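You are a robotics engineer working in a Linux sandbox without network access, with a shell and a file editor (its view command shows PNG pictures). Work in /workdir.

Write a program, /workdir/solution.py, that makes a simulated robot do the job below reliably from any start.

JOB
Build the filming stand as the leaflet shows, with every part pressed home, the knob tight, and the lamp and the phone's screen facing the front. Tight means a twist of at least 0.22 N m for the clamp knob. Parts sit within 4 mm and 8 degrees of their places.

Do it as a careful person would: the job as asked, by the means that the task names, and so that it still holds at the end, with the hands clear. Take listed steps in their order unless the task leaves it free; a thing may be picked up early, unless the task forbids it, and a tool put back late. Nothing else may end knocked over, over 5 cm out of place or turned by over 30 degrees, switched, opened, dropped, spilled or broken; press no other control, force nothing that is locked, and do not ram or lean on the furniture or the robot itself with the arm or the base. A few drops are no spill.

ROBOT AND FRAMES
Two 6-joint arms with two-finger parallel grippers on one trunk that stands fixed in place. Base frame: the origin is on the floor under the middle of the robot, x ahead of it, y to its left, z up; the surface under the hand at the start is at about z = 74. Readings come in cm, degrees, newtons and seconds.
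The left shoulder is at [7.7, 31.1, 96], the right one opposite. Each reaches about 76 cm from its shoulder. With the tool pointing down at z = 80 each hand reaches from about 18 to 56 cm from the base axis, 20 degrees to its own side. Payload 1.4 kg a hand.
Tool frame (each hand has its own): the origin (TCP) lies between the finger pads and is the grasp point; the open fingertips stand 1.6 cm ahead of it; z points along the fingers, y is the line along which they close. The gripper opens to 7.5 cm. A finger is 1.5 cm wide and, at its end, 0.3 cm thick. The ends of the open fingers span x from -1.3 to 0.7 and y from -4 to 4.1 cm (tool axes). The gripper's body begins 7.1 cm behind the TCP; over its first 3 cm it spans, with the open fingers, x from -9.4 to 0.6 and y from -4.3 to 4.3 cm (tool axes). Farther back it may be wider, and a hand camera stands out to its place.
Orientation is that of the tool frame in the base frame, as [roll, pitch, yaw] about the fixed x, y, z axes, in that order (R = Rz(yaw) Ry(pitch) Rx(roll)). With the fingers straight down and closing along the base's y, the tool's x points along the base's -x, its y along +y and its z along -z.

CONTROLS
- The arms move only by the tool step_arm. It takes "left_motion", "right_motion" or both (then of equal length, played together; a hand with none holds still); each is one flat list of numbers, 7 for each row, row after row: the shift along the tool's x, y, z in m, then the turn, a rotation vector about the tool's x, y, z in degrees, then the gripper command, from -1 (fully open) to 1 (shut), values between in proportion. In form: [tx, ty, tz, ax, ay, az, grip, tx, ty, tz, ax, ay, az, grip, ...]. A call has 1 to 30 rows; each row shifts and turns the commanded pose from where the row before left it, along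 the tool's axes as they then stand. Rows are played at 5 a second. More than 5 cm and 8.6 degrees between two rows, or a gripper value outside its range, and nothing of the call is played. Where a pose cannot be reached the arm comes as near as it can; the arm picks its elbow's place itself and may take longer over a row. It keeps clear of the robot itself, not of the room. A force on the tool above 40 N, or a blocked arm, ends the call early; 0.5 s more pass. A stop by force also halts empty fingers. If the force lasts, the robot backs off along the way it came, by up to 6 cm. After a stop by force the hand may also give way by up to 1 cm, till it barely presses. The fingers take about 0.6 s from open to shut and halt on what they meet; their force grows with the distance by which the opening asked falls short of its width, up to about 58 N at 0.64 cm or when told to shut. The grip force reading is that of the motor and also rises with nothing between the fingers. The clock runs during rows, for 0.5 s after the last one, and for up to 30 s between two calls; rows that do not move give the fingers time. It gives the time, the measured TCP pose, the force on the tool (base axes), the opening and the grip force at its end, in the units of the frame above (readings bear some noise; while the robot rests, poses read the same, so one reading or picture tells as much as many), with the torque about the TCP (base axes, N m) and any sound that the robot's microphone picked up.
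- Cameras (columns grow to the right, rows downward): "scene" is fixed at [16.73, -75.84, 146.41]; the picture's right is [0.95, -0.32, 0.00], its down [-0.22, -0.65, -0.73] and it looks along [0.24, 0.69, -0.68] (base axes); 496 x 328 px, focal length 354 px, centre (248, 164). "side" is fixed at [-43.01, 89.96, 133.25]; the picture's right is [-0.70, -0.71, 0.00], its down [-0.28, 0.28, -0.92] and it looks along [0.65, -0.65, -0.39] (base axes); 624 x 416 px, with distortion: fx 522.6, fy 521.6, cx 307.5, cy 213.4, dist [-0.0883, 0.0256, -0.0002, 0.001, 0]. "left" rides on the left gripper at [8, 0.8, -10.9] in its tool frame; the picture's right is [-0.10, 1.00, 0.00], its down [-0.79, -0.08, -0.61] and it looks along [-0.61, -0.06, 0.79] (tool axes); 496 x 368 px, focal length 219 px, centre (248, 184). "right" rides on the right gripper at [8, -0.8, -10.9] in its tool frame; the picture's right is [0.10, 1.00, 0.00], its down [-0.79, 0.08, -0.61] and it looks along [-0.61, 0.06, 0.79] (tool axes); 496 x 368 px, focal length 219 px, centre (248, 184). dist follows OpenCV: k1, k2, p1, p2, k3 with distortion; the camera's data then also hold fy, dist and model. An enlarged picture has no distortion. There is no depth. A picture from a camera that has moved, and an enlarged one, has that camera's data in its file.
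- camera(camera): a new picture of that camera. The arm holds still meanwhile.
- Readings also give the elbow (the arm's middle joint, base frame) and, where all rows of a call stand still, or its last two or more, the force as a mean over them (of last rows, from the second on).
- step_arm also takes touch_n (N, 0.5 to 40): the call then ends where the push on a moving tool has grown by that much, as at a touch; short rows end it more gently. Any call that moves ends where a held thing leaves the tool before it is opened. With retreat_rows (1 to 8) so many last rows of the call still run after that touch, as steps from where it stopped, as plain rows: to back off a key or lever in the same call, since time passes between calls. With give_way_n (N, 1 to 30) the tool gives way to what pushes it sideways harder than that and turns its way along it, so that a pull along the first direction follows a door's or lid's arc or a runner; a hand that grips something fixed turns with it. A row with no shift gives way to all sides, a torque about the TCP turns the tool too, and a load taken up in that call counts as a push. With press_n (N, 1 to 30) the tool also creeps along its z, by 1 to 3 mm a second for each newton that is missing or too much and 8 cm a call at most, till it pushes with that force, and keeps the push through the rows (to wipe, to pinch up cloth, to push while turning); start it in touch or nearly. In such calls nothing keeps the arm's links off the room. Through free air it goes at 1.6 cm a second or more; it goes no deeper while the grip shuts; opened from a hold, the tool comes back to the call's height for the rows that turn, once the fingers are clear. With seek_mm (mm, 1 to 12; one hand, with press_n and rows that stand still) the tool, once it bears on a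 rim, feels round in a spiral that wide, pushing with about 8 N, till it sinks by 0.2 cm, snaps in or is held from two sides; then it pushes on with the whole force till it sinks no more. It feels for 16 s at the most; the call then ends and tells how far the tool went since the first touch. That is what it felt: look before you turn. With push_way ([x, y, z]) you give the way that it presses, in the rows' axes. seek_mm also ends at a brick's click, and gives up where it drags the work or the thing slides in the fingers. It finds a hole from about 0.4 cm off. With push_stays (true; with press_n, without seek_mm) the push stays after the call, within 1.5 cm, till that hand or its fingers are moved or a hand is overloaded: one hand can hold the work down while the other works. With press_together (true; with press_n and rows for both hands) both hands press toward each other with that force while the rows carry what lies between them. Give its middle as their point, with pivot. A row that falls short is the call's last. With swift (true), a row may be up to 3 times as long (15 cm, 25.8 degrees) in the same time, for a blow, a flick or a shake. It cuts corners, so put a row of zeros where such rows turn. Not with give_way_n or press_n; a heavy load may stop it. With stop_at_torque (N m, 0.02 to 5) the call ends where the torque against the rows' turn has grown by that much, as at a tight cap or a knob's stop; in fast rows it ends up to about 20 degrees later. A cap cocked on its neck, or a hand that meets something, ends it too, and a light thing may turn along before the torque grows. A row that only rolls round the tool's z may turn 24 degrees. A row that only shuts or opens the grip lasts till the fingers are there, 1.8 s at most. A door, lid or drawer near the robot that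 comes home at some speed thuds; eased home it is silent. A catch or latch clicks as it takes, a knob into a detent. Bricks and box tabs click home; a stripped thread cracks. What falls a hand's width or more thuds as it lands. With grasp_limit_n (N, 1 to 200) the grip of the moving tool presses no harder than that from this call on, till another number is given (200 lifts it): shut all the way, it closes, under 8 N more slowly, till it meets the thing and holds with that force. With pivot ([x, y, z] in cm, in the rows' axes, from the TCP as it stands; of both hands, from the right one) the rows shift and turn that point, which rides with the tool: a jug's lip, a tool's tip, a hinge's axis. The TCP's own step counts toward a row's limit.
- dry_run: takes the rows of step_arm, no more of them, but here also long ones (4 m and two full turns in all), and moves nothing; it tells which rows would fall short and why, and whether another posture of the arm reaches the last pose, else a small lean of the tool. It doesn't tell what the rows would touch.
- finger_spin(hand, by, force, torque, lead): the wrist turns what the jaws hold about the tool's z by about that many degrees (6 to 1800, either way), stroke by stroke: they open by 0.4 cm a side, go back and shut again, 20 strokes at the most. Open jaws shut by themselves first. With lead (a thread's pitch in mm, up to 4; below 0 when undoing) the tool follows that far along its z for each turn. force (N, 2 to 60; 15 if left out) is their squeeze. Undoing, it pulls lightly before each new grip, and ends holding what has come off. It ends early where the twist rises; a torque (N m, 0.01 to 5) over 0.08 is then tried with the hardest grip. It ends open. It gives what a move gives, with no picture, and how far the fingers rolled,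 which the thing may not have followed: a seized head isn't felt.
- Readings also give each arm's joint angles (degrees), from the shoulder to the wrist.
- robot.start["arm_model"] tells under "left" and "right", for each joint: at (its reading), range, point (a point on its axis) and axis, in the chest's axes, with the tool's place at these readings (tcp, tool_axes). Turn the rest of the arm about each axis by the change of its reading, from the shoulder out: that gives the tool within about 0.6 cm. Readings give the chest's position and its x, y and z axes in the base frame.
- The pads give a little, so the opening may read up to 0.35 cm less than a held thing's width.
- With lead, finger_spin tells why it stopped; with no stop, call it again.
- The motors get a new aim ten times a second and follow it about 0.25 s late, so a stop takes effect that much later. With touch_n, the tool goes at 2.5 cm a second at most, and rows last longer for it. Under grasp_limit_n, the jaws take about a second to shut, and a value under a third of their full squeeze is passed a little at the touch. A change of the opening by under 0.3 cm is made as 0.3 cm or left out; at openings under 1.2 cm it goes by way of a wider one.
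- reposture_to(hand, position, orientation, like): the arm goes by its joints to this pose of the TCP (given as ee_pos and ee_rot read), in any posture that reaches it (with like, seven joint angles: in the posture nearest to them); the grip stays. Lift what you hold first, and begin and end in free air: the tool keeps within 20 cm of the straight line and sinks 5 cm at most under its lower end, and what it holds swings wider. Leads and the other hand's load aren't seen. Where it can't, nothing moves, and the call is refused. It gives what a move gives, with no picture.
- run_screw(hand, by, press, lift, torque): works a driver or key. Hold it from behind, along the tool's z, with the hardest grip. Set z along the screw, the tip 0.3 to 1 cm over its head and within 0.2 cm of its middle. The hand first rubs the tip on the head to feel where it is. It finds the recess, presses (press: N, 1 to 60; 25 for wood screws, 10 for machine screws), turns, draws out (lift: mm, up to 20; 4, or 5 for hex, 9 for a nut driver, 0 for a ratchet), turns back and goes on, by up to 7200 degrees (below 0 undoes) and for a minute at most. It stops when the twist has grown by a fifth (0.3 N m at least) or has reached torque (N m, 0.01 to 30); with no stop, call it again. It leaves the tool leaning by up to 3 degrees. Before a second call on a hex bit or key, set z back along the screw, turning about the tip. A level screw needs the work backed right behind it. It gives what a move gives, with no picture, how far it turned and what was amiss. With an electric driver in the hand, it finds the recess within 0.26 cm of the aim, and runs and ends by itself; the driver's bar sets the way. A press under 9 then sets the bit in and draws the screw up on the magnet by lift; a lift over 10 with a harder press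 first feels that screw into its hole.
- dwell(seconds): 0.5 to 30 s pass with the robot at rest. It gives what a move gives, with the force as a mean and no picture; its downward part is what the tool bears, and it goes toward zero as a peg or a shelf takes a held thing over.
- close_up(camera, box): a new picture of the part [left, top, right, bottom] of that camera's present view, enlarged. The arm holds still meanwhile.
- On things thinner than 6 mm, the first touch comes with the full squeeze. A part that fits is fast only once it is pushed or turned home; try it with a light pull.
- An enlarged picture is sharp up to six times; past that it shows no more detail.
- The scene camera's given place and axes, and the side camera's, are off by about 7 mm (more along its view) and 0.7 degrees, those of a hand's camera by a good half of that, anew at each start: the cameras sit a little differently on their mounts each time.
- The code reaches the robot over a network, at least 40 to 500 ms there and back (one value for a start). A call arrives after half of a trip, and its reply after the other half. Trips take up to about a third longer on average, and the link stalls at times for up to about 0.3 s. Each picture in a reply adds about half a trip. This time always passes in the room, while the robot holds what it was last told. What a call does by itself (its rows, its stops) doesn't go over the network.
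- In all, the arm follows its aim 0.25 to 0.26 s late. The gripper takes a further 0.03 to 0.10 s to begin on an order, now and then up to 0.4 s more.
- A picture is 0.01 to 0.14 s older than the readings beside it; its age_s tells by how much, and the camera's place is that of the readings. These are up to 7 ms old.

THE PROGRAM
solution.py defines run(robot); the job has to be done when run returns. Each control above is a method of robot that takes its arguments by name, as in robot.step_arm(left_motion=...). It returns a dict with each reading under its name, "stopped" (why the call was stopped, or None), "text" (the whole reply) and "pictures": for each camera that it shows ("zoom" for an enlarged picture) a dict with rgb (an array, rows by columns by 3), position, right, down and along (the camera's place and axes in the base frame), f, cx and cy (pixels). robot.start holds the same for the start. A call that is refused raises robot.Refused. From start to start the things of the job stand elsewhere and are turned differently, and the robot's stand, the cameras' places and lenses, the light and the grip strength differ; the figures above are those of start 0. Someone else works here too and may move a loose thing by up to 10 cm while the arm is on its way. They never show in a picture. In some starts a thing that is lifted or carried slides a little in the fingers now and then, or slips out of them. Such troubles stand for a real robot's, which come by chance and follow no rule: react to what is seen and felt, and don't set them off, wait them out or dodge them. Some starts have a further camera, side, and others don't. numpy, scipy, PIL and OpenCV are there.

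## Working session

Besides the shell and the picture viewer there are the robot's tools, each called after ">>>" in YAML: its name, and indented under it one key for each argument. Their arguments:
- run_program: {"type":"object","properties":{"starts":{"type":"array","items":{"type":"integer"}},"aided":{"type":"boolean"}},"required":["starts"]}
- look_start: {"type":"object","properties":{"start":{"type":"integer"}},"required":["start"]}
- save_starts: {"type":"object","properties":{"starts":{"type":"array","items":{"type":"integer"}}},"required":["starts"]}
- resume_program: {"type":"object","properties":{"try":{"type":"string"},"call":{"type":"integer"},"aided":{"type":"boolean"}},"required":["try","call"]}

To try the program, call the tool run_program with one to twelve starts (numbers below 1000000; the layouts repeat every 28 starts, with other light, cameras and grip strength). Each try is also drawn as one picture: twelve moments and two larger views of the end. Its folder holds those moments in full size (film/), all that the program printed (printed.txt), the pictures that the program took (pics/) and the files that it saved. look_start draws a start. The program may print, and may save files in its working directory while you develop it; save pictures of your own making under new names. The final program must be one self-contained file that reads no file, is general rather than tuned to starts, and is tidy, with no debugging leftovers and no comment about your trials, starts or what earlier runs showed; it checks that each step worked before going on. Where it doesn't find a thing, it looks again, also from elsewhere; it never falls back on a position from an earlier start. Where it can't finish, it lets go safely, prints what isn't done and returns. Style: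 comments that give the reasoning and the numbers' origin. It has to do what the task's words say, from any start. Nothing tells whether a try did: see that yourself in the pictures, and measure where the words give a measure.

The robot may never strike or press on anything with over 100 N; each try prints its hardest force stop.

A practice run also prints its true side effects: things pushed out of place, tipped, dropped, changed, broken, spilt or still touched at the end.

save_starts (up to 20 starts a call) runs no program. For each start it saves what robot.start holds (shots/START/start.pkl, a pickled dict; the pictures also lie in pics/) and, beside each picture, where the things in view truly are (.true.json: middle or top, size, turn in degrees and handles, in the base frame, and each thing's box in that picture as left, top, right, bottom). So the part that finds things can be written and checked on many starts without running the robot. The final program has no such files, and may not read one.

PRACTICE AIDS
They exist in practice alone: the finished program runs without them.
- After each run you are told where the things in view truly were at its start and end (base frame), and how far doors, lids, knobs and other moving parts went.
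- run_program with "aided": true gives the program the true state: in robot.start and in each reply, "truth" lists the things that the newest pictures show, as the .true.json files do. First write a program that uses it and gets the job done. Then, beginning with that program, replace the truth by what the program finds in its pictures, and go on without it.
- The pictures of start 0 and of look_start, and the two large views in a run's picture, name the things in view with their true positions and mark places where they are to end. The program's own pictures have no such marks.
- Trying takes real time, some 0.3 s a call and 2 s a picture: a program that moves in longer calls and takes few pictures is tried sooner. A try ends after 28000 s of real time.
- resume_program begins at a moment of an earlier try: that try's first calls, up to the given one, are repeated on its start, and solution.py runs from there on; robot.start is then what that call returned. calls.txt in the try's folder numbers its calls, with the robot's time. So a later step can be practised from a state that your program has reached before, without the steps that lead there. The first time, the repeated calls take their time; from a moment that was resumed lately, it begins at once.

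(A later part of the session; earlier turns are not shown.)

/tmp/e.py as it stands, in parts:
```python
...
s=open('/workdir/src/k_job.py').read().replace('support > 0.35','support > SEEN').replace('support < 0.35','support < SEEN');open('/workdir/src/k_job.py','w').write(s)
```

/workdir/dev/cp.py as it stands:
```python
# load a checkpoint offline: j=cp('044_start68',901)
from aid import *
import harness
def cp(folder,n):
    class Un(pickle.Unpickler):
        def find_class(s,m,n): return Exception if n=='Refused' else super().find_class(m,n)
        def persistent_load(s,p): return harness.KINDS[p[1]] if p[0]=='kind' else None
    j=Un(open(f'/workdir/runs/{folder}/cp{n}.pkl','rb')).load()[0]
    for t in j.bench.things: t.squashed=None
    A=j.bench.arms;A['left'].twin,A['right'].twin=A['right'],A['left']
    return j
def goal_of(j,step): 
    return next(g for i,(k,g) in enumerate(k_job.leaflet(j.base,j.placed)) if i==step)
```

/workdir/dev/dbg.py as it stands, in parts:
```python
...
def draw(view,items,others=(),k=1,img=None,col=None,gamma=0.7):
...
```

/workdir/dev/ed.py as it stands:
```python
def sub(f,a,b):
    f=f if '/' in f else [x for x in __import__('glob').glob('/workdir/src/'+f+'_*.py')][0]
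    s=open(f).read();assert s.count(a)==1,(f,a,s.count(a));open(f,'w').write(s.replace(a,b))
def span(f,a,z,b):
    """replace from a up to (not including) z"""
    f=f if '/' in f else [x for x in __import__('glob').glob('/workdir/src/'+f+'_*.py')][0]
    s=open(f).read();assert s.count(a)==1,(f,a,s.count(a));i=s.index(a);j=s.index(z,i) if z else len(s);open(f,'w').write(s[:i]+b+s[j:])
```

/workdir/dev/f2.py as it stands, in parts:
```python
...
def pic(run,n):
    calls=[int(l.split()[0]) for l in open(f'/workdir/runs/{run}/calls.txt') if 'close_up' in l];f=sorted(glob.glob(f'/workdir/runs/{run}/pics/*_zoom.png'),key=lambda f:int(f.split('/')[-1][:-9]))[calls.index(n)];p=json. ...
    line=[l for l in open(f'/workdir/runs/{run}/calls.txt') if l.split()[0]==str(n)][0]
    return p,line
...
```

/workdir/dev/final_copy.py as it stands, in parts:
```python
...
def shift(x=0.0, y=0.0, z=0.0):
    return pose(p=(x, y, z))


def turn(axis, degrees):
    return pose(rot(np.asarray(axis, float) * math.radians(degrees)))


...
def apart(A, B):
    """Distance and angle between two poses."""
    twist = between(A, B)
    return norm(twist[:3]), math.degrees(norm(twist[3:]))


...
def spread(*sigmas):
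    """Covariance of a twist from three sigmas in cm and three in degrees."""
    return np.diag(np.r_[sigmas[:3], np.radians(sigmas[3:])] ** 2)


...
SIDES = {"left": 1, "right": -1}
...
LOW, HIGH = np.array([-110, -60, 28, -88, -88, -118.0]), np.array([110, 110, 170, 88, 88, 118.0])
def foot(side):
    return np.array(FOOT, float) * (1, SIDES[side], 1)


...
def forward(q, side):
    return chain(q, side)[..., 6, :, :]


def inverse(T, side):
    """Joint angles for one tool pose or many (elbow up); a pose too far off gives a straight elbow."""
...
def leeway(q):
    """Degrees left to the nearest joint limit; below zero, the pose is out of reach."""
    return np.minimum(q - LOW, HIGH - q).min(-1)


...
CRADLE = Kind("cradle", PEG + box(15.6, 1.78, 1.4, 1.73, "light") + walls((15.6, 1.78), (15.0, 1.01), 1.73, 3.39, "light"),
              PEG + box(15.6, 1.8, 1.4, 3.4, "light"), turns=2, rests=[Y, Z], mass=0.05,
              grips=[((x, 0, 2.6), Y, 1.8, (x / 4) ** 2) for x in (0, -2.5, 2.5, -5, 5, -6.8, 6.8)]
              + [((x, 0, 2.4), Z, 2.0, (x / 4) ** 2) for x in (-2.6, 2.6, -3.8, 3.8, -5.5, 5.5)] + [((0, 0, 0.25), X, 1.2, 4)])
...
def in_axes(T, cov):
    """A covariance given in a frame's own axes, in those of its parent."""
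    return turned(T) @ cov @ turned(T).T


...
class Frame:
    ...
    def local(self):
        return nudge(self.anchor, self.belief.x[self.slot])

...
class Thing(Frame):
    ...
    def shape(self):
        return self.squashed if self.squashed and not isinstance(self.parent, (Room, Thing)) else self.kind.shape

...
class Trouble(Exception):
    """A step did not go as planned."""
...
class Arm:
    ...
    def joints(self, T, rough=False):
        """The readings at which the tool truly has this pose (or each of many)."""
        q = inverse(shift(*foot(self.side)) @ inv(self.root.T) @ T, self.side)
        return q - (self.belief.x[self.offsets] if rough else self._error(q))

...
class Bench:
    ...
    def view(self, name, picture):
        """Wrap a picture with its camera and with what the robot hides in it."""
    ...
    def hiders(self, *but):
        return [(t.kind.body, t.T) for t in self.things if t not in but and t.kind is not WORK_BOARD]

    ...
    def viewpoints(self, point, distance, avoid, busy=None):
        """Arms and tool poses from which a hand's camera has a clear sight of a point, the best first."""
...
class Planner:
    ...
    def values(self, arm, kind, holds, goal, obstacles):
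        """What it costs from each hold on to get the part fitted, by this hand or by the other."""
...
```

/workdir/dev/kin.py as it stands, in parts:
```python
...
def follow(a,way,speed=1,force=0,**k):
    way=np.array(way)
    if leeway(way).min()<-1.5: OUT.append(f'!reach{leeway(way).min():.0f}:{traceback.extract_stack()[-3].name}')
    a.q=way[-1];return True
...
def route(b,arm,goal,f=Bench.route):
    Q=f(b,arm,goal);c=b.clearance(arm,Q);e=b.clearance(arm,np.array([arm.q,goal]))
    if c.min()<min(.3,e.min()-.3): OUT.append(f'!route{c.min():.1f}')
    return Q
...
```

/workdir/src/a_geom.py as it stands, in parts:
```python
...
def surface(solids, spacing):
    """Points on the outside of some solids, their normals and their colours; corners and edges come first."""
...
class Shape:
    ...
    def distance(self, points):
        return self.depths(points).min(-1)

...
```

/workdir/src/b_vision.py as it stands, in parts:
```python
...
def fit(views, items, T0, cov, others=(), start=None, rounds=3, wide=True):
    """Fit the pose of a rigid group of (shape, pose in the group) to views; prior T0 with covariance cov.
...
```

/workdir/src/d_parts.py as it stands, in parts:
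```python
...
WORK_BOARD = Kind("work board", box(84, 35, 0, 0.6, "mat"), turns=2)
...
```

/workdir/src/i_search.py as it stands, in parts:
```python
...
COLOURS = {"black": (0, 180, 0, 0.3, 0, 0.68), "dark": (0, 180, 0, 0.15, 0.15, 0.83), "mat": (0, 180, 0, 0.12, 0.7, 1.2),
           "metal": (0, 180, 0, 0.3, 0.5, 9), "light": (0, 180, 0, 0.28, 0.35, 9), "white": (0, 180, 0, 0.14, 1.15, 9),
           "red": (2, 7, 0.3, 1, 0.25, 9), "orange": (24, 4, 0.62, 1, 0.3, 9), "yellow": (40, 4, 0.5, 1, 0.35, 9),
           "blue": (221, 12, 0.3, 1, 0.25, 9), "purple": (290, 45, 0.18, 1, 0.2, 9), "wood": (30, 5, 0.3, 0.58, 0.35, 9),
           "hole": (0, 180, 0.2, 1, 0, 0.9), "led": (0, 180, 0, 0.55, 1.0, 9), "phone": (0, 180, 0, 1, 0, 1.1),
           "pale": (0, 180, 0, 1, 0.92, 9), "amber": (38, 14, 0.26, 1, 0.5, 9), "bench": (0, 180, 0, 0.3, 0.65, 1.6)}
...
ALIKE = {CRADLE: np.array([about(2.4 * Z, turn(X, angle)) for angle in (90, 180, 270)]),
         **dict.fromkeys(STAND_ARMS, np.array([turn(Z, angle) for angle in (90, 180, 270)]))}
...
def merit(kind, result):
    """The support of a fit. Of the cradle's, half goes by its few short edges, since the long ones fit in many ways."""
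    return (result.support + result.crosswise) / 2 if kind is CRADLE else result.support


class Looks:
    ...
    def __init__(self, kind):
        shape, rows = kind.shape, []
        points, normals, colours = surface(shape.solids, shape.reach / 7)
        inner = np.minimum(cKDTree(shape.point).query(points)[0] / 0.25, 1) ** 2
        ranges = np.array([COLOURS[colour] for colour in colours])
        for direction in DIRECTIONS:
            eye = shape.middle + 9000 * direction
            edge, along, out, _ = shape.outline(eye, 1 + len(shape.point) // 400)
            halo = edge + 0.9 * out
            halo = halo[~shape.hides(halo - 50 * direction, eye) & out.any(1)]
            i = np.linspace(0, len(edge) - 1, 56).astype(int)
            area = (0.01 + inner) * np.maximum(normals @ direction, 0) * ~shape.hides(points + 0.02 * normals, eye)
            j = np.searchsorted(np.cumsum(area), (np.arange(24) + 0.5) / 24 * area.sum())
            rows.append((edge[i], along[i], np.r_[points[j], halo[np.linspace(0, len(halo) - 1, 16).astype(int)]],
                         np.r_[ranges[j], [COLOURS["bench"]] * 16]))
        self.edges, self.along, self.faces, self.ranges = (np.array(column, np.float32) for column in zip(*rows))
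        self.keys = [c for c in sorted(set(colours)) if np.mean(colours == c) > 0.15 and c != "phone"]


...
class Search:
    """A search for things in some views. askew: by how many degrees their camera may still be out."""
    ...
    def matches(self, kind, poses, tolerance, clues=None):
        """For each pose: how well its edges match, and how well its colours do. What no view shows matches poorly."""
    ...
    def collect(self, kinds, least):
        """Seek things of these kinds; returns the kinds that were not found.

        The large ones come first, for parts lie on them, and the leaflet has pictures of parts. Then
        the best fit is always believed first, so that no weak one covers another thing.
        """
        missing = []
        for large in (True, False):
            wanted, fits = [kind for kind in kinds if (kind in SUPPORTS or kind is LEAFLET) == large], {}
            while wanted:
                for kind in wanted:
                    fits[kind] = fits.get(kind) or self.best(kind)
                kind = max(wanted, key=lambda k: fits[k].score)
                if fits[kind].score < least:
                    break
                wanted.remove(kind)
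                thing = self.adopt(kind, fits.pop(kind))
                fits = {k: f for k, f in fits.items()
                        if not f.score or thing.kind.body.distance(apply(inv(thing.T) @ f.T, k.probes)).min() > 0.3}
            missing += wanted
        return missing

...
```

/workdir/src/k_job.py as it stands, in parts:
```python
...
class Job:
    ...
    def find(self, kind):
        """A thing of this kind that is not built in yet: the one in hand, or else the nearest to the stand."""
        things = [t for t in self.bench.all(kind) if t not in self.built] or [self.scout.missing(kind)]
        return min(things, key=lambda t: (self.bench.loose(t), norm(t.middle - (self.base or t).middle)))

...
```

```bash
cd /workdir
grep -n "out of the" -B22 -A14 src/f_*.py | cut -c1-170; grep -n "def go(" -B48 -A48 src/g_*.py | cut -c1-170; sed -n '150,221p' runs/064_start236/calls.txt | cut -c1-60 | tr '\n' ';'
```

```text
129-        """Command these joint angles, one row each. False if the robot stopped short."""
130-        if self.aim is None:
131-            self.resync()
132-        poses = forward(np.vstack([self.aim, aims]), self.side)
133-        steps = []
134-        for A, B in zip(poses, poses[1:]):
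135-            far, angle = apart(A, B)
136-            between_rows = slide(A, B, max(1, math.ceil(max(far / 4.8, angle / 8.3))))
137-            steps += list(inv(between_rows[:-1]) @ between_rows[1:])
138-        grip = 1 - 2 * self.opening / WIDEST
139-        rows = [[*D[:3, 3] / 100, *np.degrees(rotvec(D[:3, :3])), grip] for D in steps]
140-        way = [self.q] + list(aims[:-3])
141-        for first in range(0, len(rows), 30):
142-            reply = self.robot.call("step_arm", **{self.side + "_motion": np.ravel(rows[first:first + 30]).tolist()}, **options)
143-            self.take(reply, way if first + 30 >= len(rows) else ())
144-            short = reply["stopped"] or any("out of reach" in key for key in reply)
145-            self.aim = None if short else np.array(aims[-1])
146-            if reply["stopped"]:
147-                # A stop resets the commands of both arms.
148-                self.twin.aim = None
149-            if self.load and self.width < 0.4:
150-                self.aim = None
151:                raise Trouble(f"the {self.load.name} slipped out of the hand")
152-            if short:
153-                return False
154-        return True
155-
156-    def follow(self, way, speed=1.0, force=(0, 0, 0), **options):
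157-        """Go through joint waypoints, easing in and out; at speed 1 a row is 3.5 cm or 6 degrees."""
158-        way = np.vstack([self.q, way])
159-        poses = forward(way, self.side)
160-        lengths = [max(far / 3.5, angle / 6, np.abs(b - a).max() / 6) + 1e-6
161-                   for a, b, A, B in zip(way, way[1:], poses, poses[1:]) for far, angle in [apart(A, B)]]
162-        marks, stops = np.r_[0, np.cumsum(lengths)], [0.0]
163-        while stops[-1] < marks[-1]:
164-            done = stops[-1]
165-            stops.append(done + min(speed, 0.25 + 0.6 * done, 0.08 + 0.4 * (marks[-1] - done)))
200-
201-    def clearance(self, arm, Q, other=True):
202-        frames = arm.frames(Q)
203-        obstacles = self.obstacles() + [(t.kind.body, t.T) for t in self.things if other and t.parent is arm.twin]
204-        gap = np.minimum(self.arm_gaps(arm, frames, obstacles, other),
205-                         self.hand_gaps(frames[:, 6], max(arm.width, arm.opening), obstacles))
206-        if arm.load:
207-            gap = np.minimum(gap, self.thing_gaps(arm.load.kind, frames[:, 6] @ arm.load.local, obstacles))
208-        return gap
209-
210-    # ---- going places
211-
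212-    def route(self, arm, goal):
213-        """Joint waypoints to the goal that keep 2 cm clear, or near the ends as clear as these are."""
214-        ends = np.array([arm.q, goal])
215-        tools, end_gaps = arm.frames(ends)[:, 6], self.clearance(arm, ends)
216-
217-        def lifted(end, height):
218-            return np.clip(arm.joints(shift(z=max(0, height - tools[end, 2, 3])) @ tools[end]), LOW + 1, HIGH - 1)
219-
220-        def candidates():
221-            yield []
222-            for rise in (3, 6, 9, 13, 17, 22):
223-                height = tools[:, 2, 3].min() + rise
224-                yield [lifted(0, height), lifted(1, height)]
225-            for rise in (2, 5, 9):
226-                height = tools[:, 2, 3].max() + rise
227-                yield [lifted(0, height), lifted(1, height)]
228-            for attempt in range(120):
229-                up = [lifted(end, tools[end, 2, 3] + RANDOM.uniform(0, 14)) for end in (0, 1)]
230-                via = (up[0] + up[1]) / 2 + (RANDOM.normal(size=6) * (8, 8, 10, 15, 10, 25) - (0, 8, 5, 0, 0, 0)) * (0.4 + attempt / 70)
231-                yield [up[0], np.clip(via, LOW + 1, HIGH - 1), up[1]]
232-
233-        best = -np.inf, None
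234-        for vias in candidates():
235-            way = np.array([arm.q, *vias, goal])
236-            marks = np.r_[0, np.cumsum(np.abs(np.diff(way, axis=0)) @ (0.7, 0.6, 0.6, 0.4, 0.3, 0.15) + 1e-6)]
237-            stops = np.linspace(0, marks[-1], 3 + int(marks[-1] / 2))
238-            Q = np.array([np.interp(stops, marks, joint) for joint in way.T]).T
239-            needed = np.minimum(2.0, np.minimum(end_gaps[0] + 0.08 * stops, end_gaps[1] + 0.08 * stops[::-1]) - 0.25)
240-            spare = (self.clearance(arm, Q) - needed).min()
241-            if spare >= 0:
242-                return Q[1:]
243-            best = max(best, (spare, Q[1:]), key=lambda option: option[0])
244-        if best[0] < -1.0:
245-            raise NoWay(f"no free way for the {arm.side} arm")
246-        return best[1]
247-
248:    def go(self, arm, T, speed=1.0):
249-        goal = arm.joints(T)
250-        if leeway(goal) < -1:
251-            raise Trouble(f"out of the {arm.side} arm's reach")
252-        if not arm.follow(self.route(arm, goal), speed):
253-            raise Trouble(f"the {arm.side} arm was stopped on its way")
254-
255-    def park(self, arm):
256-        """Out to the arm's own side and a little back, where it is in the way of neither the other arm nor the cameras."""
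257-        T = shift(*foot(arm.side)) @ turn(Z, 105 * SIDES[arm.side]) @ shift(19, 0, 4) @ turn(Y, 180)
258-        if apart(arm.T, T)[0] > 4:
259-            self.go(arm, T)
260-
261-    def stretch(self, arm):
262-        """Straight ahead of the arm's foot, high over the table."""
263-        self.go(arm, shift(*foot(arm.side)) @ shift(26, 0, 4) @ turn(Y, 180))
264-
265-    def viewpoints(self, point, distance, avoid, busy=None):
266-        """Arms and tool poses from which a hand's camera has a clear sight of a point, the best first."""
267-        options, hiders = [], self.hiders() + [(TRUNK, np.eye(4))]
268-        for arm in [busy.twin] if busy else self.arms.values():
269-            # The fingers fill the lower half of the picture, so the point goes into the upper half.
270-            sight = apply(arm.eye.local, distance * unit(Z - 0.38 * Y))
271-            tools = shift(*point) @ turn(Z, heading(point - foot(arm.side))) @ ATTITUDES @ shift(*-sight)
272-            Q, rays = arm.joints(tools, True), unit(apply(tools, arm.eye.local[None, :3, 3])[:, 0] - point)
273-            cost = 10 * (1 - rays[:, 2]) + 5 / np.maximum(leeway(Q), 1) + np.abs(Q - arm.q).max(1) / 100
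274-            for eye in avoid:
275-                cost += 6 * np.clip((rays @ unit(eye - point) - 0.85) / 0.15, 0, 1)
276-            # A look at the phone should show one of its faces.
277-            for phone in self.all(PHONE):
278-                if not busy and norm(phone.middle - point) < 2:
279-                    cost += 12 * np.clip((0.45 - np.abs(rays @ phone.T[:3, 1])) / 0.15, 0, 1)
280-            good = np.flatnonzero(leeway(Q) > 3)
281-            options += [(cost[i], arm, tools[i], rays[i]) for i in good[self.clearance(arm, Q[good], bool(busy)) > 2]]
282-        if busy:
283-            hiders.append((hand_outline(round(busy.width, 1), True), busy.T))
284-        for _, arm, T, ray in sorted(options, key=lambda option: option[0]):
285-            line = point + np.outer(np.arange(5, distance - 5), ray)
286-            if self.gaps(line[None], np.zeros(len(line)), hiders)[0] > 0.7:
287-                yield arm, T
288-
289-    def go_look(self, point, distance, avoid=(), busy=None):
290-        """Bring a hand's camera over a point, this near if it can, and unlike the eyes to avoid. A busy arm stays."""
291-        for further in (0, 6, 12, 18):
292-            for arm, T in itertools.islice(self.viewpoints(point, distance + further, avoid, busy), 0, 9, 8):
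293-                if not busy:
294-                    self.park(arm.twin)
295-                try:
296-                    self.go(arm, T)
150 335.5 s step_arm;151 335.7 s close_up;152 336.0 s close_up;153 337.5 s step_arm;154 338.6 s step_arm;155 338.8 s close_up;156 340.0 s step_arm;157 341.1 s step_arm;158 341.3 s close_up;159 341.5 s close_up;160 341.8 s close_up;161 347.2 s step_arm;162 347.3 s close_up;163 347.7 s close_up;164 347.9 s close_up;165 348.3 s close_up;166 349.6 s step_arm;167 350.6 s step_arm;168 351.7 s step_arm;169 353.2 s step_arm;170 354.6 s step_arm;171 356.3 s step_arm;172 356.5 s close_up;173 356.8 s close_up;174 362.1 s step_arm;175 365.4 s step_arm;176 365.6 s close_up;177 370.1 s step_arm;178 370.3 s close_up;179 374.8 s step_arm;180 375.0 s close_up;181 376.6 s step_arm;182 378.3 s step_arm;183 379.4 s step_arm;184 380.5 s step_arm;185 381.6 s step_arm;186 382.7 s step_arm;187 383.7 s step_arm;188 385.1 s step_arm;189 387.0 s step_arm;190 387.2 s close_up;191 392.1 s step_arm;192 392.3 s close_up;193 399.2 s step_arm;194 400.5 s step_arm;195 400.6 s close_up;196 403.3 s step_arm;197 403.5 s close_up;198 404.9 s step_arm;199 406.0 s step_arm;200 407.3 s step_arm;201 408.4 s step_arm;202 409.3 s step_arm;203 410.7 s step_arm;204 413.8 s step_arm;205 414.9 s dwell;206 416.1 s dwell;207 419.8 s dwell;208 421.0 s dwell;209 424.7 s dwell;210 425.8 s dwell;211 429.7 s dwell;212 430.9 s dwell;213 432.1 s dwell;214 433.9 s dwell;215 435.8 s dwell;216 437.6 s dwell;217 439.5 s dwell;218 441.3 s dwell;219 443.1 s dwell;220 445.0 s dwell;221 446.9 s dwell;
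```

View /workdir/runs/064_start236/film.png

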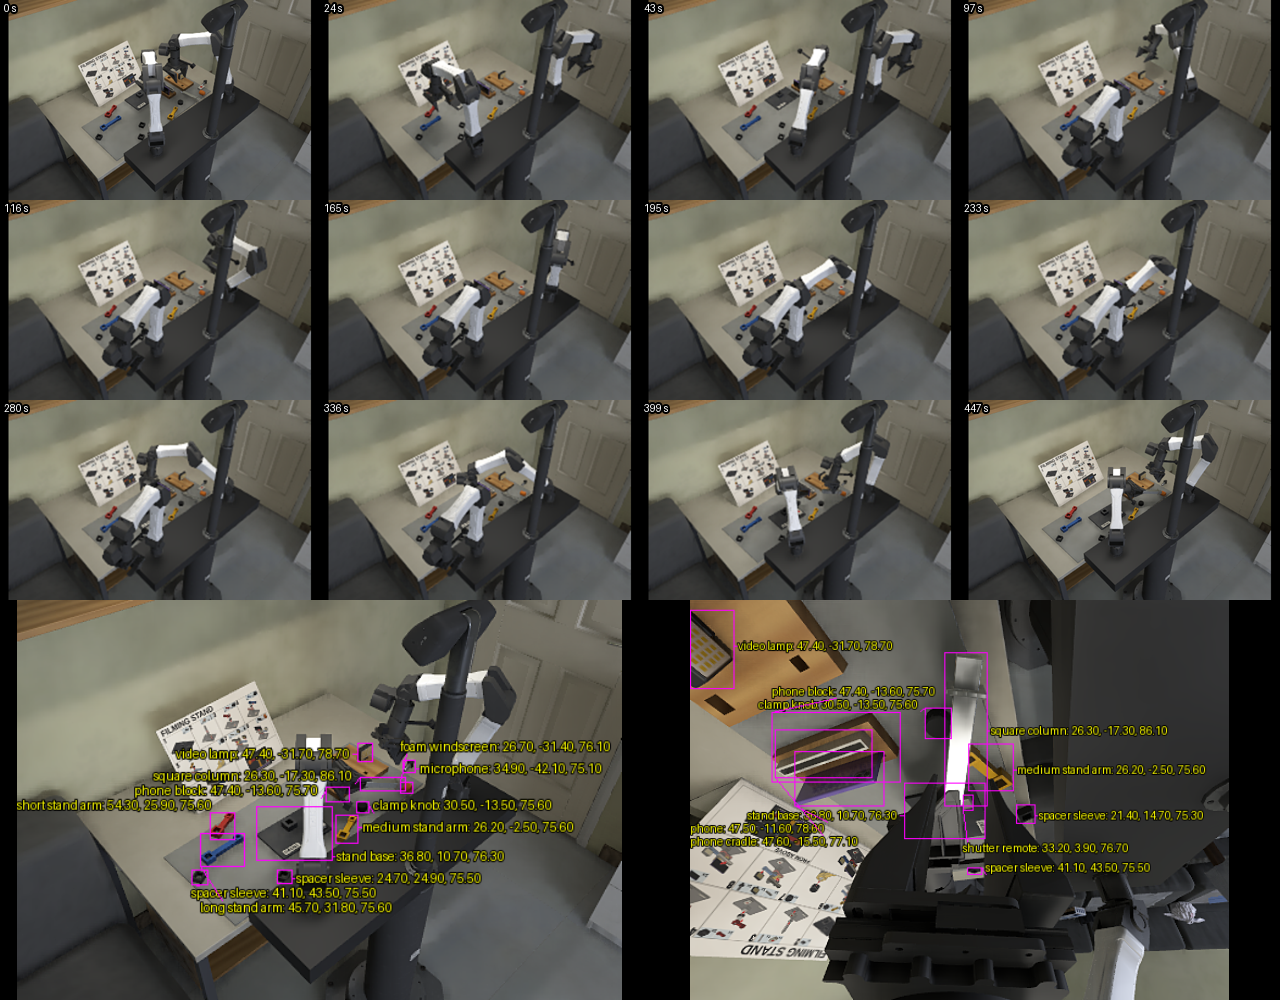

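```bash
cd /workdir; sed -n 1,126p src/f_arm.py | cut -c1-170; sed -n 1,40p src/c_kinematics.py | cut -c1-170; grep -n "def calibrate_eye" -A32 src/g_*.py
```

```text
from e_belief import *

# --------------------------------------------------------------------------------------
# One arm. Its joints are springs with dry friction, so it is commanded joint by joint: a
# moving joint is led by its friction, and a force is asked for as a stretch of the springs.
# The figures are per joint, measured by moving the arm to and fro and pressing on the table.
# --------------------------------------------------------------------------------------
FRICTION = np.array([0.38, 0.38, 0.38, 0.6, 0.62, 0.6])  # degrees of stretch at which an unloaded joint slips
STIFFNESS = np.radians([80, 80, 80, 10, 10, 10])         # N m for each degree of stretch
FLEX = np.array([0, 0.05, 0.02, 0.5, 0.7, 0.45])         # unread degrees for each N m of load
BACKLASH = np.array([0.16, 0.06, 0.02, 0.045, 0.05, 0.04])
WOBBLE = np.eye(6) * 0.1 ** 2                            # what these leave unexplained
WIDEST, FULL_GRIP = 7.5, 200                             # the widest opening; the limit that lifts all limits


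class Trouble(Exception):
    """A step did not go as planned."""


class NoWay(Trouble):
    """An arm cannot get somewhere, and has not set out."""


def camera_pose(picture):
    u, _, v = np.linalg.svd(np.array([picture["right"], picture["down"], picture["along"]]).T)
    return pose(u @ v, picture["position"])


class Link:
    """The robot, with an ear for catches: they snap as they take, and pop as they let go."""

    def __init__(self, robot):
        self.robot, self.start, self.Refused, self.open_catches = robot, robot.start, robot.Refused, 0

    def call(self, control, **arguments):
        reply = getattr(self.robot, control)(**arguments)
        heard = str(reply.get("heard"))
        self.open_catches += heard.count("pop") - heard.count("snap")
        return reply


class Arm:
    """Also the frame of its tool. Joint angles are always those that the motors read."""

    def __init__(self, robot, side, room):
        self.robot, self.side, self.belief = robot, side, room.belief
        self.offsets = self.belief.add(np.diag([0.45, 0.5, 0.45, 2.3, 1.9, 2.5]) ** 2)
        self.flex = self.belief.add(np.diag(0.3 * FLEX + 0.01) ** 2)
        self.wobble = self.belief.add(WOBBLE)
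        self.root = Frame(room, shift(*foot(side)) @ turn(Y, -0.7), spread(1.0, 0.3, 0.4, 0.4, 0.6, 0.1))
        self.load, self.opening, self.slack = None, WIDEST, np.zeros(6)
        self._key = self._frames = None  # the last true frames, and what they were reckoned from
        self.q = inverse(self._read_pose(robot.start), side)
        self.take(robot.start)
        self.mount = inv(self._read_pose(robot.start)) @ camera_pose(robot.start["pictures"][side])
        self.eye = Frame(self, self.mount, spread(0.4, 0.3, 0.45, 0.3, 0.3, 0.3))
        self.aim = None  # the commanded joint angles, while they are known
        self.twin = None  # the other arm

    # ---- where the arm truly is

    def _weight(self, q):
        return gravity_torques(chain(q, self.side), self.load.kind.mass if self.load else 0.0)

    def _error(self, q):
        x = self.belief.x
        return x[self.offsets] + x[self.wobble] + (FLEX + x[self.flex]) * self._weight(q) - self.slack

    def frames(self, q):
        return self.root.T @ shift(*-foot(self.side)) @ chain(q + self._error(q), self.side)

    def joints(self, T, rough=False):
        """The readings at which the tool truly has this pose (or each of many)."""
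        q = inverse(shift(*foot(self.side)) @ inv(self.root.T) @ T, self.side)
        return q - (self.belief.x[self.offsets] if rough else self._error(q))

    @property
    def T(self):
        key = self.q.tobytes(), self.slack.tobytes(), self.belief.x[:self.root.slot.stop].tobytes(), self.load
        if self._key != key:
            self._key, self._frames = key, self.frames(self.q)
        return self._frames[6]

    def jacobian(self, point):
        H, J = self.root.jacobian(point), joint_twists(self.frames(self.q), point)
        H[:, self.offsets], H[:, self.wobble], H[:, self.flex] = J, J, J * self._weight(self.q)
        return H

    # ---- readings

    def _read_pose(self, reply):
        return euler_pose(reply[self.side + "_ee_pos"], reply[self.side + "_ee_rot"])

    def take(self, reply, way=()):
        self.reply, self.width = reply, reply[self.side + "_width"]
        self.moved_to(self._read_pose(reply), way)

    def moved_to(self, read_pose, way=()):
        """Note new readings; the way there tells on which side of its backlash each joint lies."""
        q = inverse(read_pose, self.side)
        self.slack = np.clip(self.slack + q - self.q, -BACKLASH, BACKLASH)
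        for passed in way:
            self.slack = np.where(np.abs(q - passed) > 0.8, BACKLASH * np.sign(q - passed), self.slack)
        self.belief.fade(self.wobble, math.exp(-norm(q - self.q) / 40), WOBBLE)
        self.q = q

    # ---- commands

    def resync(self):
        """Make the command known again, and free of any push, by commanding the pose that is read."""
        T = forward(self.rest(self.q), self.side)
        try:
            self.take(self.robot.call("reposture_to", hand=self.side, position=T[:3, 3].tolist(), orientation=euler_angles(T).tolist()))
            self.aim = inverse(T, self.side)
        except self.robot.Refused:
            self.aim = self.rest(self.q)

    def rest(self, q, force=(0, 0, 0)):
        """The command under which the arm stays at q, bears its load and exerts a force at the TCP."""
        frames = chain(q, self.side)
        weight = 9.81 * self.load.kind.mass if self.load else 0.0
        return q + torques(frames, frames[..., 6, :3, 3], np.asarray(force) + weight * Z) / STIFFNESS

    def friction(self, q):
        """The stretch that keeps each joint sliding; it grows by an eighth of the joint's load."""
        return FRICTION + np.abs(self._weight(q)) / 8 / STIFFNESS
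from b_vision import *

# --------------------------------------------------------------------------------------
# The arms' geometry, from robot.start["arm_model"]. Both arms are alike once joints 1, 5
# and 6 of the left one are counted the other way round, and joint 5 from its middle.
# --------------------------------------------------------------------------------------
SIDES = {"left": 1, "right": -1}
FOOT, SHOULDER, UPPER_ARM, FOREARM, WRIST, TOOL = (6, 30, 96), 2.0, 26.4, (-6.0, 24.5), 7.4, (4.4, 16.62)
LINKS = [shift(SHOULDER), shift(z=UPPER_ARM), shift(FOREARM[0], 0, FOREARM[1]), shift(z=WRIST), np.eye(4),
         shift(TOOL[0], 0, TOOL[1])]
AXES = (2, 1, 1, 1, 0, 2)
# Joint 1 and joint 3 are held to less than their range: clear of the trunk and of the stretched elbow.
LOW, HIGH = np.array([-110, -60, 28, -88, -88, -118.0]), np.array([110, 110, 170, 88, 88, 118.0])


def foot(side):
    return np.array(FOOT, float) * (1, SIDES[side], 1)


def chain(q, side):
    """Frames of the six links and of the tool, for one row of joint angles or many."""
    q = np.radians(q)
    T, frames = pose(p=foot(side)), []
    for j, (axis, link) in enumerate(zip(AXES, LINKS)):
        a, b = (axis + 1) % 3, (axis + 2) % 3
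        joint = np.tile(np.eye(4), q.shape[:-1] + (1, 1))
        joint[..., a, a] = joint[..., b, b] = np.cos(q[..., j])
        joint[..., b, a] = np.sin(q[..., j])
        joint[..., a, b] = -joint[..., b, a]
        frames.append(T @ joint)
        T = frames[-1] @ link
    return np.stack(frames + [T], -3)


def forward(q, side):
    return chain(q, side)[..., 6, :, :]


def inverse(T, side):
    """Joint angles for one tool pose or many (elbow up); a pose too far off gives a straight elbow."""
153:    def calibrate_eye(self, arm):
154-        """Find where the hand's camera truly sits, from the fingers in its picture."""
155-        fingers = Shape(finger(1, arm.width) + finger(-1, arm.width))
156-        view = self.picture(arm.side, apply(arm.T, fingers.corners[fingers.corners[:, 2] > -2]), 1.5)
157-        view.covers = []
158-        T = arm.T
159-        H = arm.jacobian(T[:3, 3]) - arm.eye.jacobian(T[:3, 3])
160-        floor = spread(0.03, 0.02, 0.05, 0.3, 0.3, 0.3)
161-        prior = self.belief.covariance(H) + floor
162-        result = fit([view], [(fingers, np.eye(4))], T, prior)
163-        if result.support > 0.4:
164-            self.believe(H, T, prior, result, floor)
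165-        return result
166-
167-    # ---- clearance
168-
169-    def obstacles(self, *but):
170-        return [(t.kind.body, t.T) for t in self.standing() if t not in but] + self.unseen
171-
172-    def gaps(self, points, radii, obstacles, table=True):
173-        """For each row of balls: the least distance to the table and the obstacles, up to 4 cm."""
174-        gap = np.minimum((points[..., 2] - radii - TABLE).min(-1), 4.0) if table else np.full(len(points), 4.0)
175-        low, high = points.min(-2), points.max(-2)
176-        for shape, T in obstacles:
177-            corners = apply(T, shape.corners)
178-            lower, upper = corners.min(0) - 4 - radii.max(), corners.max(0) + 4 + radii.max()
179-            rows = np.flatnonzero(((high > lower) & (low < upper)).all(-1))
180-            row, ball = np.nonzero(((points[rows] > lower) & (points[rows] < upper)).all(-1))
181-            if len(row):
182-                np.minimum.at(gap, rows[row], shape.distance(apply(inv(T), points[rows[row], ball])) - radii[ball])
183-        return gap
184-
185-    def hand_gaps(self, tools, opening, obstacles):
```

```bash
cd /workdir; cat > dev/g6.py <<'E'
from cp import *
from g_bench import *
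import glob
print(LOW,HIGH)
for side in SIDES:
    T = shift(*foot(side)) @ turn(Z, 105 * SIDES[side]) @ shift(19, 0, 4) @ turn(Y, 180)
    for run in sorted(glob.glob('runs/06[123]_*')):
        run=run[5:];c=sorted(int(f.split('cp')[-1][:-4]) for f in glob.glob(f'runs/{run}/cp*.pkl'))[0]
        a=cp(run,c).bench.arms[side];q=a.joints(T);q2=a.joints(shift(*foot(side)) @ shift(26, 0, 4) @ turn(Y, 180))
        print(side,run,q.round(0),round(float(leeway(q)),1),round(float(leeway(q2)),1))
E
./py dev/g6.py 2>&1 | cut -c1-120
```

```text
[-110.  -60.   28.  -88.  -88. -118.] [110. 110. 170.  88.  88. 118.]
Traceback (most recent call last):
  File "/workdir/dev/g6.py", line 9, in <module>
    a=cp(run,c).bench.arms[side];q=a.joints(T);q2=a.joints(shift(*foot(side)) @ shift(26, 0, 4) @ turn(Y, 180))
      ~~^^^^^^^
  File "/workdir/dev/cp.py", line 9, in cp
    for t in j.bench.things: t.squashed=None
             ^^^^^^^
AttributeError: 'tuple' object has no attribute 'bench'
```

```bash
cd /workdir; sed -i 's/glob.glob(f.runs\/{run}\/cp\*.pkl.))\[0\]/glob.glob(f"runs\/{run}\/cp*.pkl"))[2]/' dev/g6.py; grep -n "\[2\]" dev/g6.py | head -2 | cut -c1-150; ./py dev/g6.py 2>&1 | cut -c1-120; sed -n 165,214p src/f_arm.py
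```

```text
8:        run=run[5:];c=sorted(int(f.split('cp')[-1][:-4]) for f in glob.glob(f"runs/{run}/cp*.pkl"))[2]
[-110.  -60.   28.  -88.  -88. -118.] [110. 110. 170.  88.  88. 118.]
left 061_start218 [107.  -8. 106.  78.  -3.   3.] 2.9 10.3
left 061_start219 [104.  -9. 108.  83.   1.  -2.] 5.0 5.2
left 061_start220 [107.  -8. 106.  78.  -3.   3.] 3.4 10.2
left 061_start221 [105.  -9. 106.  79.  -2.   5.] 4.6 9.4
left 061_start222 [104.  -8. 107.  80.   1.  -0.] 6.3 8.5
left 061_start223 [104.  -9. 107.  81.  -3.  -1.] 5.9 7.1
left 062_start224 [108.  -7. 108.  80.   1.   2.] 1.7 7.9
left 062_start225 [104.  -8. 107.  80.  -1.  -3.] 5.8 7.9
left 062_start226 [102.  -9. 109.  85.  -1.   2.] 3.4 3.4
left 062_start227 [105.  -7. 107.  81.   0.   1.] 4.6 6.8
left 063_start228 [104.  -9. 107.  81.  -1.  -2.] 6.1 7.3
left 063_start229 [105.  -8. 107.  83.  -3.  -0.] 5.1 5.3
left 063_start230 [104.  -8. 107.  83.   2.   2.] 4.6 4.7
left 063_start231 [106.  -8. 107.  79.  -3.   0.] 3.9 8.9
left 063_start232 [104.  -9. 107.  81.  -4.   1.] 5.8 7.2
left 063_start233 [103.  -9. 108.  84.  -1.  -3.] 4.2 4.2
right 061_start218 [-104.   -9.  108.   81.   -2.    3.] 6.1 7.3
right 061_start219 [-110.   -3.  106.   78.   -5.   -2.] -0.1 9.9
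right 061_start220 [-105.   -8.  107.   79.   -0.    0.] 4.7 9.1
right 061_start221 [-105.   -8.  107.   81.    1.    2.] 5.3 7.7
right 061_start222 [-105.   -8.  106.   79.    1.    5.] 4.8 9.4
right 061_start223 [-108.   -8.  106.   78.   -1.   -3.] 1.8 10.5
right 062_start224 [-110.   -6.  107.   78.   -2.   -5.] 0.5 10.6
right 062_start225 [-108.   -8.  106.   77.    1.    1.] 1.9 11.6
right 062_start226 [-105.   -8.  108.   83.   -0.   -0.] 5.0 5.4
right 062_start227 [-108.   -8.  106.   79.    2.    2.] 2.4 9.6
right 063_start228 [-102.   -9.  109.   82.    1.   -0.] 6.2 6.1
right 063_start229 [-106.   -8.  107.   81.   -0.    0.] 4.4 7.4
right 063_start230 [-106.   -8.  107.   80.   -1.   -4.] 3.8 8.3
right 063_start231 [-105.   -9.  107.   80.    0.   -2.] 4.8 8.0
right 063_start232 [-106.   -9.  107.   79.    3.   -4.] 3.6 9.9
right 063_start233 [-104.  -10.  108.   83.    1.   -3.] 5.2 5.4
            stops.append(done + min(speed, 0.25 + 0.6 * done, 0.08 + 0.4 * (marks[-1] - done)))
        Q = np.array([np.interp(stops, marks, joint) for joint in way.T]).T
        # A joint is led only while it has further to go than its shortest slip.
        pace = np.diff(Q, axis=0)
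        lead = self.friction(Q[1:]) * np.sign(pace) * (np.abs(pace) > 0.01) * (np.ptp(Q, axis=0) > 0.25)
        return self.play(self.rest(Q[1:], force) + lead, **options)

    def line(self, T, speed=0.4, **options):
        """Take the tool to a pose on a straight line."""
        return self.follow(self.joints(slide(self.T, T, 1 + int(apart(self.T, T)[0]))[1:]), speed, **options)

    def settle(self, T, point, allowed, tries=6):
        """Bring the tool to a pose. allowed: the covariance of a harmless error about the point.

        A joint slips by no less than 0.3 degrees and stops some 0.12 degrees from its aim, so
        each try moves only those few joints that promise the smallest error.
        """
        weights = inv(np.linalg.cholesky(allowed))
        boost = np.zeros(6)
        for _ in range(tries + 1):
            error = weights @ lever(point - self.T[:3, 3]) @ between(self.T, T)
            if norm(error) < 1 or _ == tries:
                break
            J = weights @ joint_twists(self.frames(self.q), point)
            best = norm(error) ** 2, np.zeros(6)
            for chosen in map(np.array, itertools.product((0, 1), repeat=6)):
                step = np.linalg.solve((J * chosen).T @ (J * chosen) + 0.01 * np.eye(6), (J * chosen).T @ error)
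                step = np.sign(step) * np.maximum(np.abs(step), 0.3) * chosen
                left = norm(J @ step - error) ** 2 + ((0.12 * J * chosen) ** 2).sum()
                best = min(best, (left, step), key=lambda option: option[0])
            step, before = best[1], self.q
            if not step.any():
                break
            self.play([self.rest(self.q + step) + np.sign(step) * (self.friction(self.q) + boost)] * 2)
            boost = np.where((step != 0) & (np.abs(self.q - before) < 0.1), boost + 0.22, 0)
        if norm(error) > 4:
            # So large a miss tells that the command is not what it is thought to be.
            self.aim = None
        return norm(error)

    def grip(self, opening, limit=FULL_GRIP):
        """Work the fingers, and wait until they are there or bear on something, with a force up to the limit."""
        self.opening, before = float(np.clip(opening, 0, WIDEST)), np.inf
        for _ in range(6):
            self.play([self.rest(self.q)], grasp_limit_n=limit)
            force = self.reply[self.side + "_gripper_force"]
            bearing = self.width > self.opening and (force > 20 or force > limit / 2 and self.width > before - 0.1)
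            if bearing or abs(self.width - self.opening) < 0.3:
                break
            before = self.width
```

```bash
cd /workdir; cat > dev/e_.py <<'E'
from ed import *
span('g','''    def go(self, arm, T, speed=1.0):''','''    def viewpoints(''','''    def move(self, arm, goal):
        if not arm.follow(self.route(arm, goal)):
            raise Trouble(f"the {arm.side} arm was stopped on its way")

    def go(self, arm, T):
        goal = arm.joints(T)
        if leeway(goal) < -1:
            raise Trouble(f"out of the {arm.side} arm's reach")
        self.move(arm, goal)

    def park(self, arm):
        """Out to the arm's own side and a little back, where it is in the way of neither the other arm nor the cameras.

        This pose is close to a joint's limit, so it goes by the readings, whatever their errors are thought to be.
        """
        T = shift(*foot(arm.side)) @ turn(Z, 105 * SIDES[arm.side]) @ shift(19, 0, 4) @ turn(Y, 180)
        if apart(forward(arm.q, arm.side), T)[0] > 4:
            self.move(arm, inverse(T, arm.side))

    def stretch(self, arm):
        """Straight ahead of the arm's foot, high over the table."""
        self.move(arm, inverse(shift(*foot(arm.side)) @ shift(26, 0, 4) @ turn(Y, 180), arm.side))

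''')
E
./py dev/e_.py; grep -n "\.go(" src/*.py dev/aid.py dev/kin.py | cut -c1-150; grep -n "Bench.go\b\|'go'\|\"go\"" dev/*.py | head -5 | cut -c1-150
cat > dev/g7.py <<'E'
from f2 import *
from i_search import *
run='063_start233';out=[]
j=cp(run,720);b=j.bench;th=j.find(CRADLE);arm=th.parent;print(arm.side)
for n,ck,side in ((708,711,'left'),(706,711,'left'),(713,711,'right')):
    j2=cp(run,ck);b2=j2.bench;t2=j2.find(CRADLE);a2=t2.parent
    p,line=pic(run,n);v=b2.view(side,p);s=Search(b2,[v],True);cov=spread(0.25, 0.1, 0.25, 4, 4, 4)
    for L in [th.local,*th.local@ALIKE[CRADLE]]:
        r=fit([v],[(t2.shape,np.eye(4))],a2.T@L,in_axes(a2.T,cov),b2.hiders(t2))
        e,c=s.matches(CRADLE,r.T[None],.1)
        print(n,'sup %.2f cross %.2f n %d edges %.2f col %.2f'%(r.support,r.crosswise,r.count,e[0],c[0]),'total %.3f'%(merit(CRADLE,r)*e[0]*c[0]*r.count**.25),'believed' if apart(L,t2.local)[1]<25 else '')
        out.append(cv2.resize(draw(v,[(CRADLE.shape,r.T)],[]),(400,297)))
cv2.imwrite('v/a.png',np.vstack([np.hstack(out[i:i+4]) for i in range(0,len(out),4)])[...,::-1])
E
./py dev/g7.py 2>&1 | tail -14
```

```text
src/g_bench.py:302:                    self.go(arm, T)
src/k_job.py:98:        bench.go(arm, thing.T @ pick.grasp @ shift(z=-STAND_OFF if offered else -BACK))
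src/k_job.py:204:                bench.go(arm, meeting @ inv(thing.local))
src/k_job.py:211:                bench.go(arm, direct.tool_at(goal.rise + spare))
src/k_job.py:227:        bench.go(arm, plan.tool_at(2))
src/k_job.py:429:        bench.go(arm, knob.T @ stroke[0] @ shift(z=-BACK))
dev/kin.py:38:    arm,stroke=j.planner.stroke(knob);j.bench.park(arm.twin);j.bench.go(arm,knob.T@stroke[0]@shift(z=-BACK));OUT.append(f'stroke{len(str
right
708 sup 0.77 cross 0.48 n 344 edges 0.72 col 0.23 total 0.440 
708 sup 0.66 cross 0.21 n 187 edges 0.34 col 0.47 total 0.256 
708 sup 0.50 cross 0.20 n 126 edges 0.47 col 0.37 total 0.208 
708 sup 0.68 cross 0.29 n 291 edges 0.65 col 0.46 total 0.597 believed
706 sup 0.75 cross 0.59 n 216 edges 0.73 col 0.27 total 0.497 
706 sup 0.46 cross 0.20 n 78 edges 0.43 col 0.56 total 0.238 
706 sup 0.32 cross 0.22 n 122 edges 0.27 col 0.69 total 0.167 
706 sup 0.43 cross 0.22 n 87 edges 0.17 col 0.52 total 0.085 believed
713 sup 0.71 cross 0.62 n 210 edges 0.59 col 0.57 total 0.853 
713 sup 0.45 cross 0.27 n 348 edges 0.39 col 0.40 total 0.242 
713 sup 0.78 cross 0.27 n 329 edges 0.43 col 0.67 total 0.643 
713 sup 0.66 cross 0.27 n 225 edges 0.43 col 0.66 total 0.513 believed
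```

View /workdir/v/a.png

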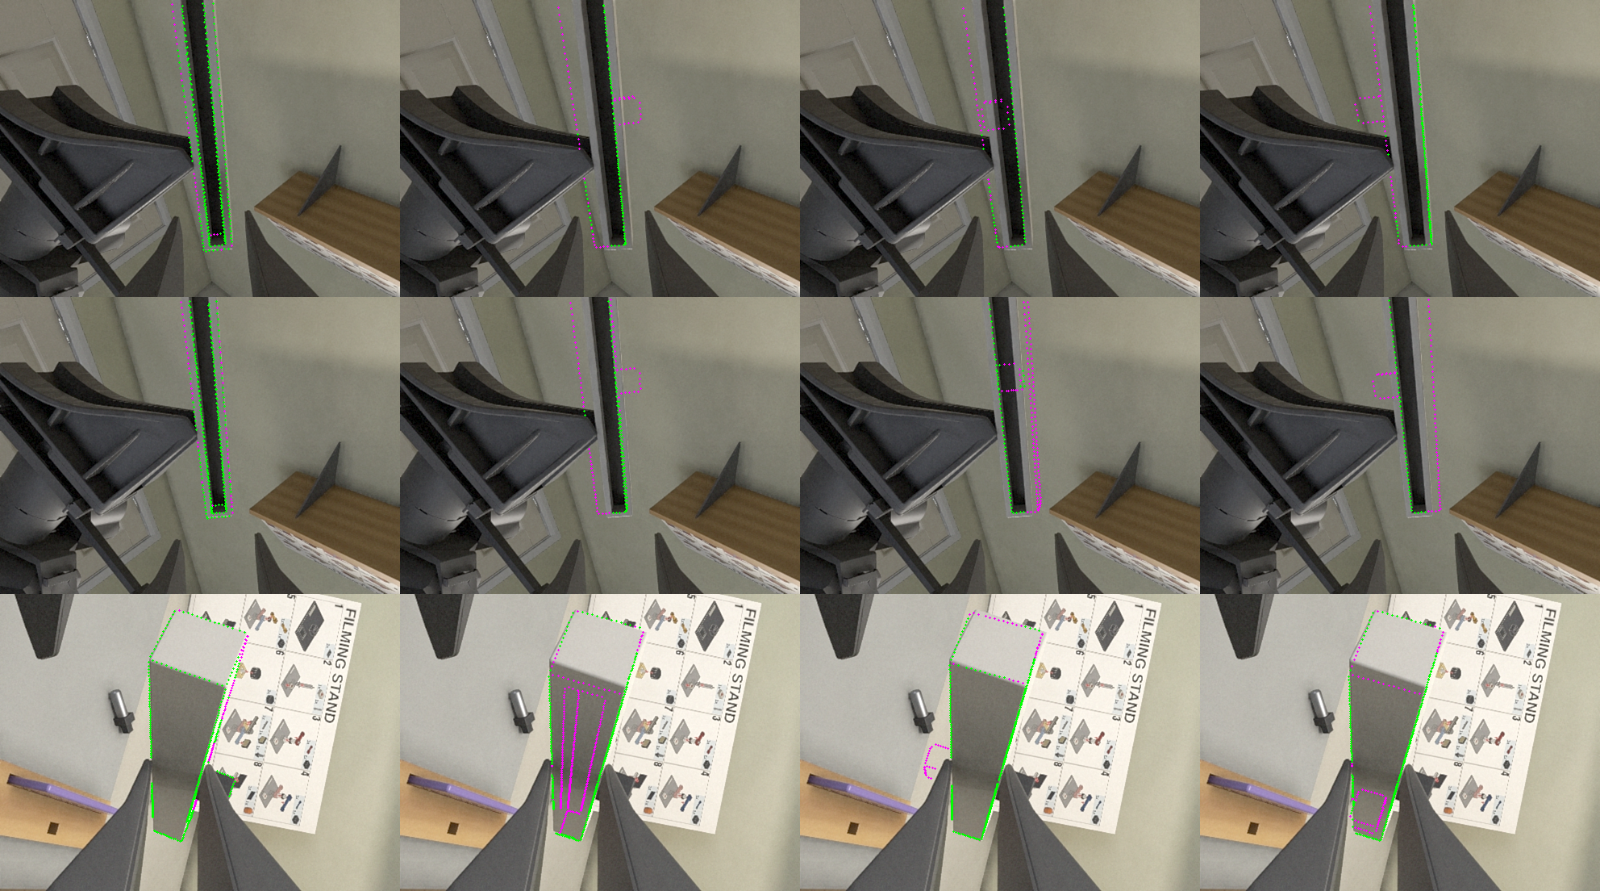

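```bash
cd /workdir; grep -n "def distance" -A8 src/a_geom.py; cat > dev/e_.py <<'E'
from ed import *
sub('i','''        ranges = np.array([COLOURS[colour] for colour in colours])
''','''        ranges = np.array([COLOURS[colour] for colour in colours])
        # Inside a hollow it may be as dark as you like.
        ranges[kind.body.distance(points) < -0.15, 4] = 0
'''.replace("as dark as you like","quite dark"))
E
./py dev/e_.py; ./py dev/g7.py 2>&1 | tail -12; cat > /tmp/t.py <<'E'
import sys; sys.path[:0]=['/workdir/src']
from i_search import *
import d_parts
for k in vars(d_parts).values():
    if isinstance(k,Kind) and k is not WORK_BOARD:
        p,n,c=surface(k.shape.solids,k.shape.reach/7);print(k.name,round((k.body.distance(p)<-.15).mean(),2),end='; ')
E
./py /tmp/t.py; cat s4
```

```text
202:    def distance(self, points):
203-        return self.depths(points).min(-1)
204-
205-    def _sample_edges(self):
206-        rows = []
207-        for index, solid in enumerate(self.solids):
208-            for a, b, n1, n2 in solid.edges:
209-                length = norm(b - a)
210-                margin = min(solid.radius + 0.3 * self.step, length / 2)
708 sup 0.77 cross 0.48 n 344 edges 0.72 col 0.77 total 1.485 
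708 sup 0.66 cross 0.21 n 187 edges 0.34 col 0.47 total 0.256 
708 sup 0.50 cross 0.20 n 126 edges 0.47 col 0.37 total 0.208 
708 sup 0.68 cross 0.29 n 291 edges 0.65 col 0.46 total 0.597 believed
706 sup 0.75 cross 0.59 n 216 edges 0.73 col 0.77 total 1.445 
706 sup 0.46 cross 0.20 n 78 edges 0.43 col 0.56 total 0.238 
706 sup 0.32 cross 0.22 n 122 edges 0.27 col 0.69 total 0.167 
706 sup 0.43 cross 0.22 n 87 edges 0.17 col 0.52 total 0.085 believed
713 sup 0.71 cross 0.62 n 210 edges 0.59 col 0.57 total 0.853 
713 sup 0.45 cross 0.27 n 348 edges 0.39 col 0.40 total 0.242 
713 sup 0.78 cross 0.27 n 329 edges 0.43 col 0.67 total 0.643 
713 sup 0.66 cross 0.27 n 225 edges 0.43 col 0.66 total 0.513 believed
base 0.0; shutter remote 0.0; column 0.02; sleeve 0.27; short arm 0.14; long arm 0.08; medium arm 0.14; clamp knob 0.0; cradle 0.1; lamp 0.0; microphone 0.0; phone 0.0; windscreen 0.0; phone block 0.0; phone in its block 0.0; parts block 0.0; leaflet 1.0; #!/bin/bash
cd /workdir; a=(${@:-41 42 43 45 47 49 50 52 54 56 59 62 68 100 101 102 103 104}); h=$(( (${#a[@]}+1)/2 ))
./py dev/s4.py ${a[@]:0:$h} > /tmp/o1 2>&1 & ./py dev/s4.py ${a[@]:$h} > /tmp/o2 2>&1; wait; cat /tmp/o1 /tmp/o2 | sed "s, 0\.\([0-9][0-9]\), \1,g; s, ;,;,g"
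```

```bash
cd /workdir; cat > dev/e_.py <<'E'
from ed import *
sub('i','''        # Inside a hollow it may be quite dark.
        ranges[kind.body.distance(points) < -0.15, 4] = 0
''','''        if kind is CRADLE:
            # Its slot is so deep that it may be black with shade.
            ranges[kind.body.distance(points) < -0.15, 4] = 0
''')
E
./py dev/e_.py; ./py dev/g7.py 2>&1 | head -2; ./s4 41 45 50 56 62 100 2>&1 | cut -c1-330; (./py dev/kin.py 12 > /tmp/k3.txt 2>&1 &) ; ./py dev/kin.py 13 2>&1 | tail -2 | cut -c1-250; sleep 8; tail -2 /tmp/k3.txt | cut -c1-250
```

```text
right
708 sup 0.77 cross 0.48 n 344 edges 0.72 col 0.77 total 1.485 
41 33s off [-1.1 -0. ] [18/15 d0.3] doubt 9
45 33s off [-0.4  0.6] [13/16 d0.4] cradle 30c 0.8cm tilt 95/0 BAD; doubt 10
50 33s off [-0.9 -0.5] [16/16 d0.2] doubt 8
56 35s off [-0.1  0.1] [17/17 d0.3] doubt 7
62 27s off [ 0.2 -0. ] [11/12 d0.4] cradle 38 0.4cm tilt 6/0 BAD; doubt 10
100 34s off [0.5 0.2] [14/18 d0.4] doubt 10
13 L |shut R |colu R L |slee L |shor L |slee L |long L |slee L |medi L |clam L stroke40 |crad R L |lamp R put R L |micr R10 L |phon R |wind R L 28s
12 L put L |shut R |colu R L |slee L |shor L |slee L |long L |slee L |medi R |clam L stroke40 |crad R |lamp R |micr R L |phon R |wind R L L 26s
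```

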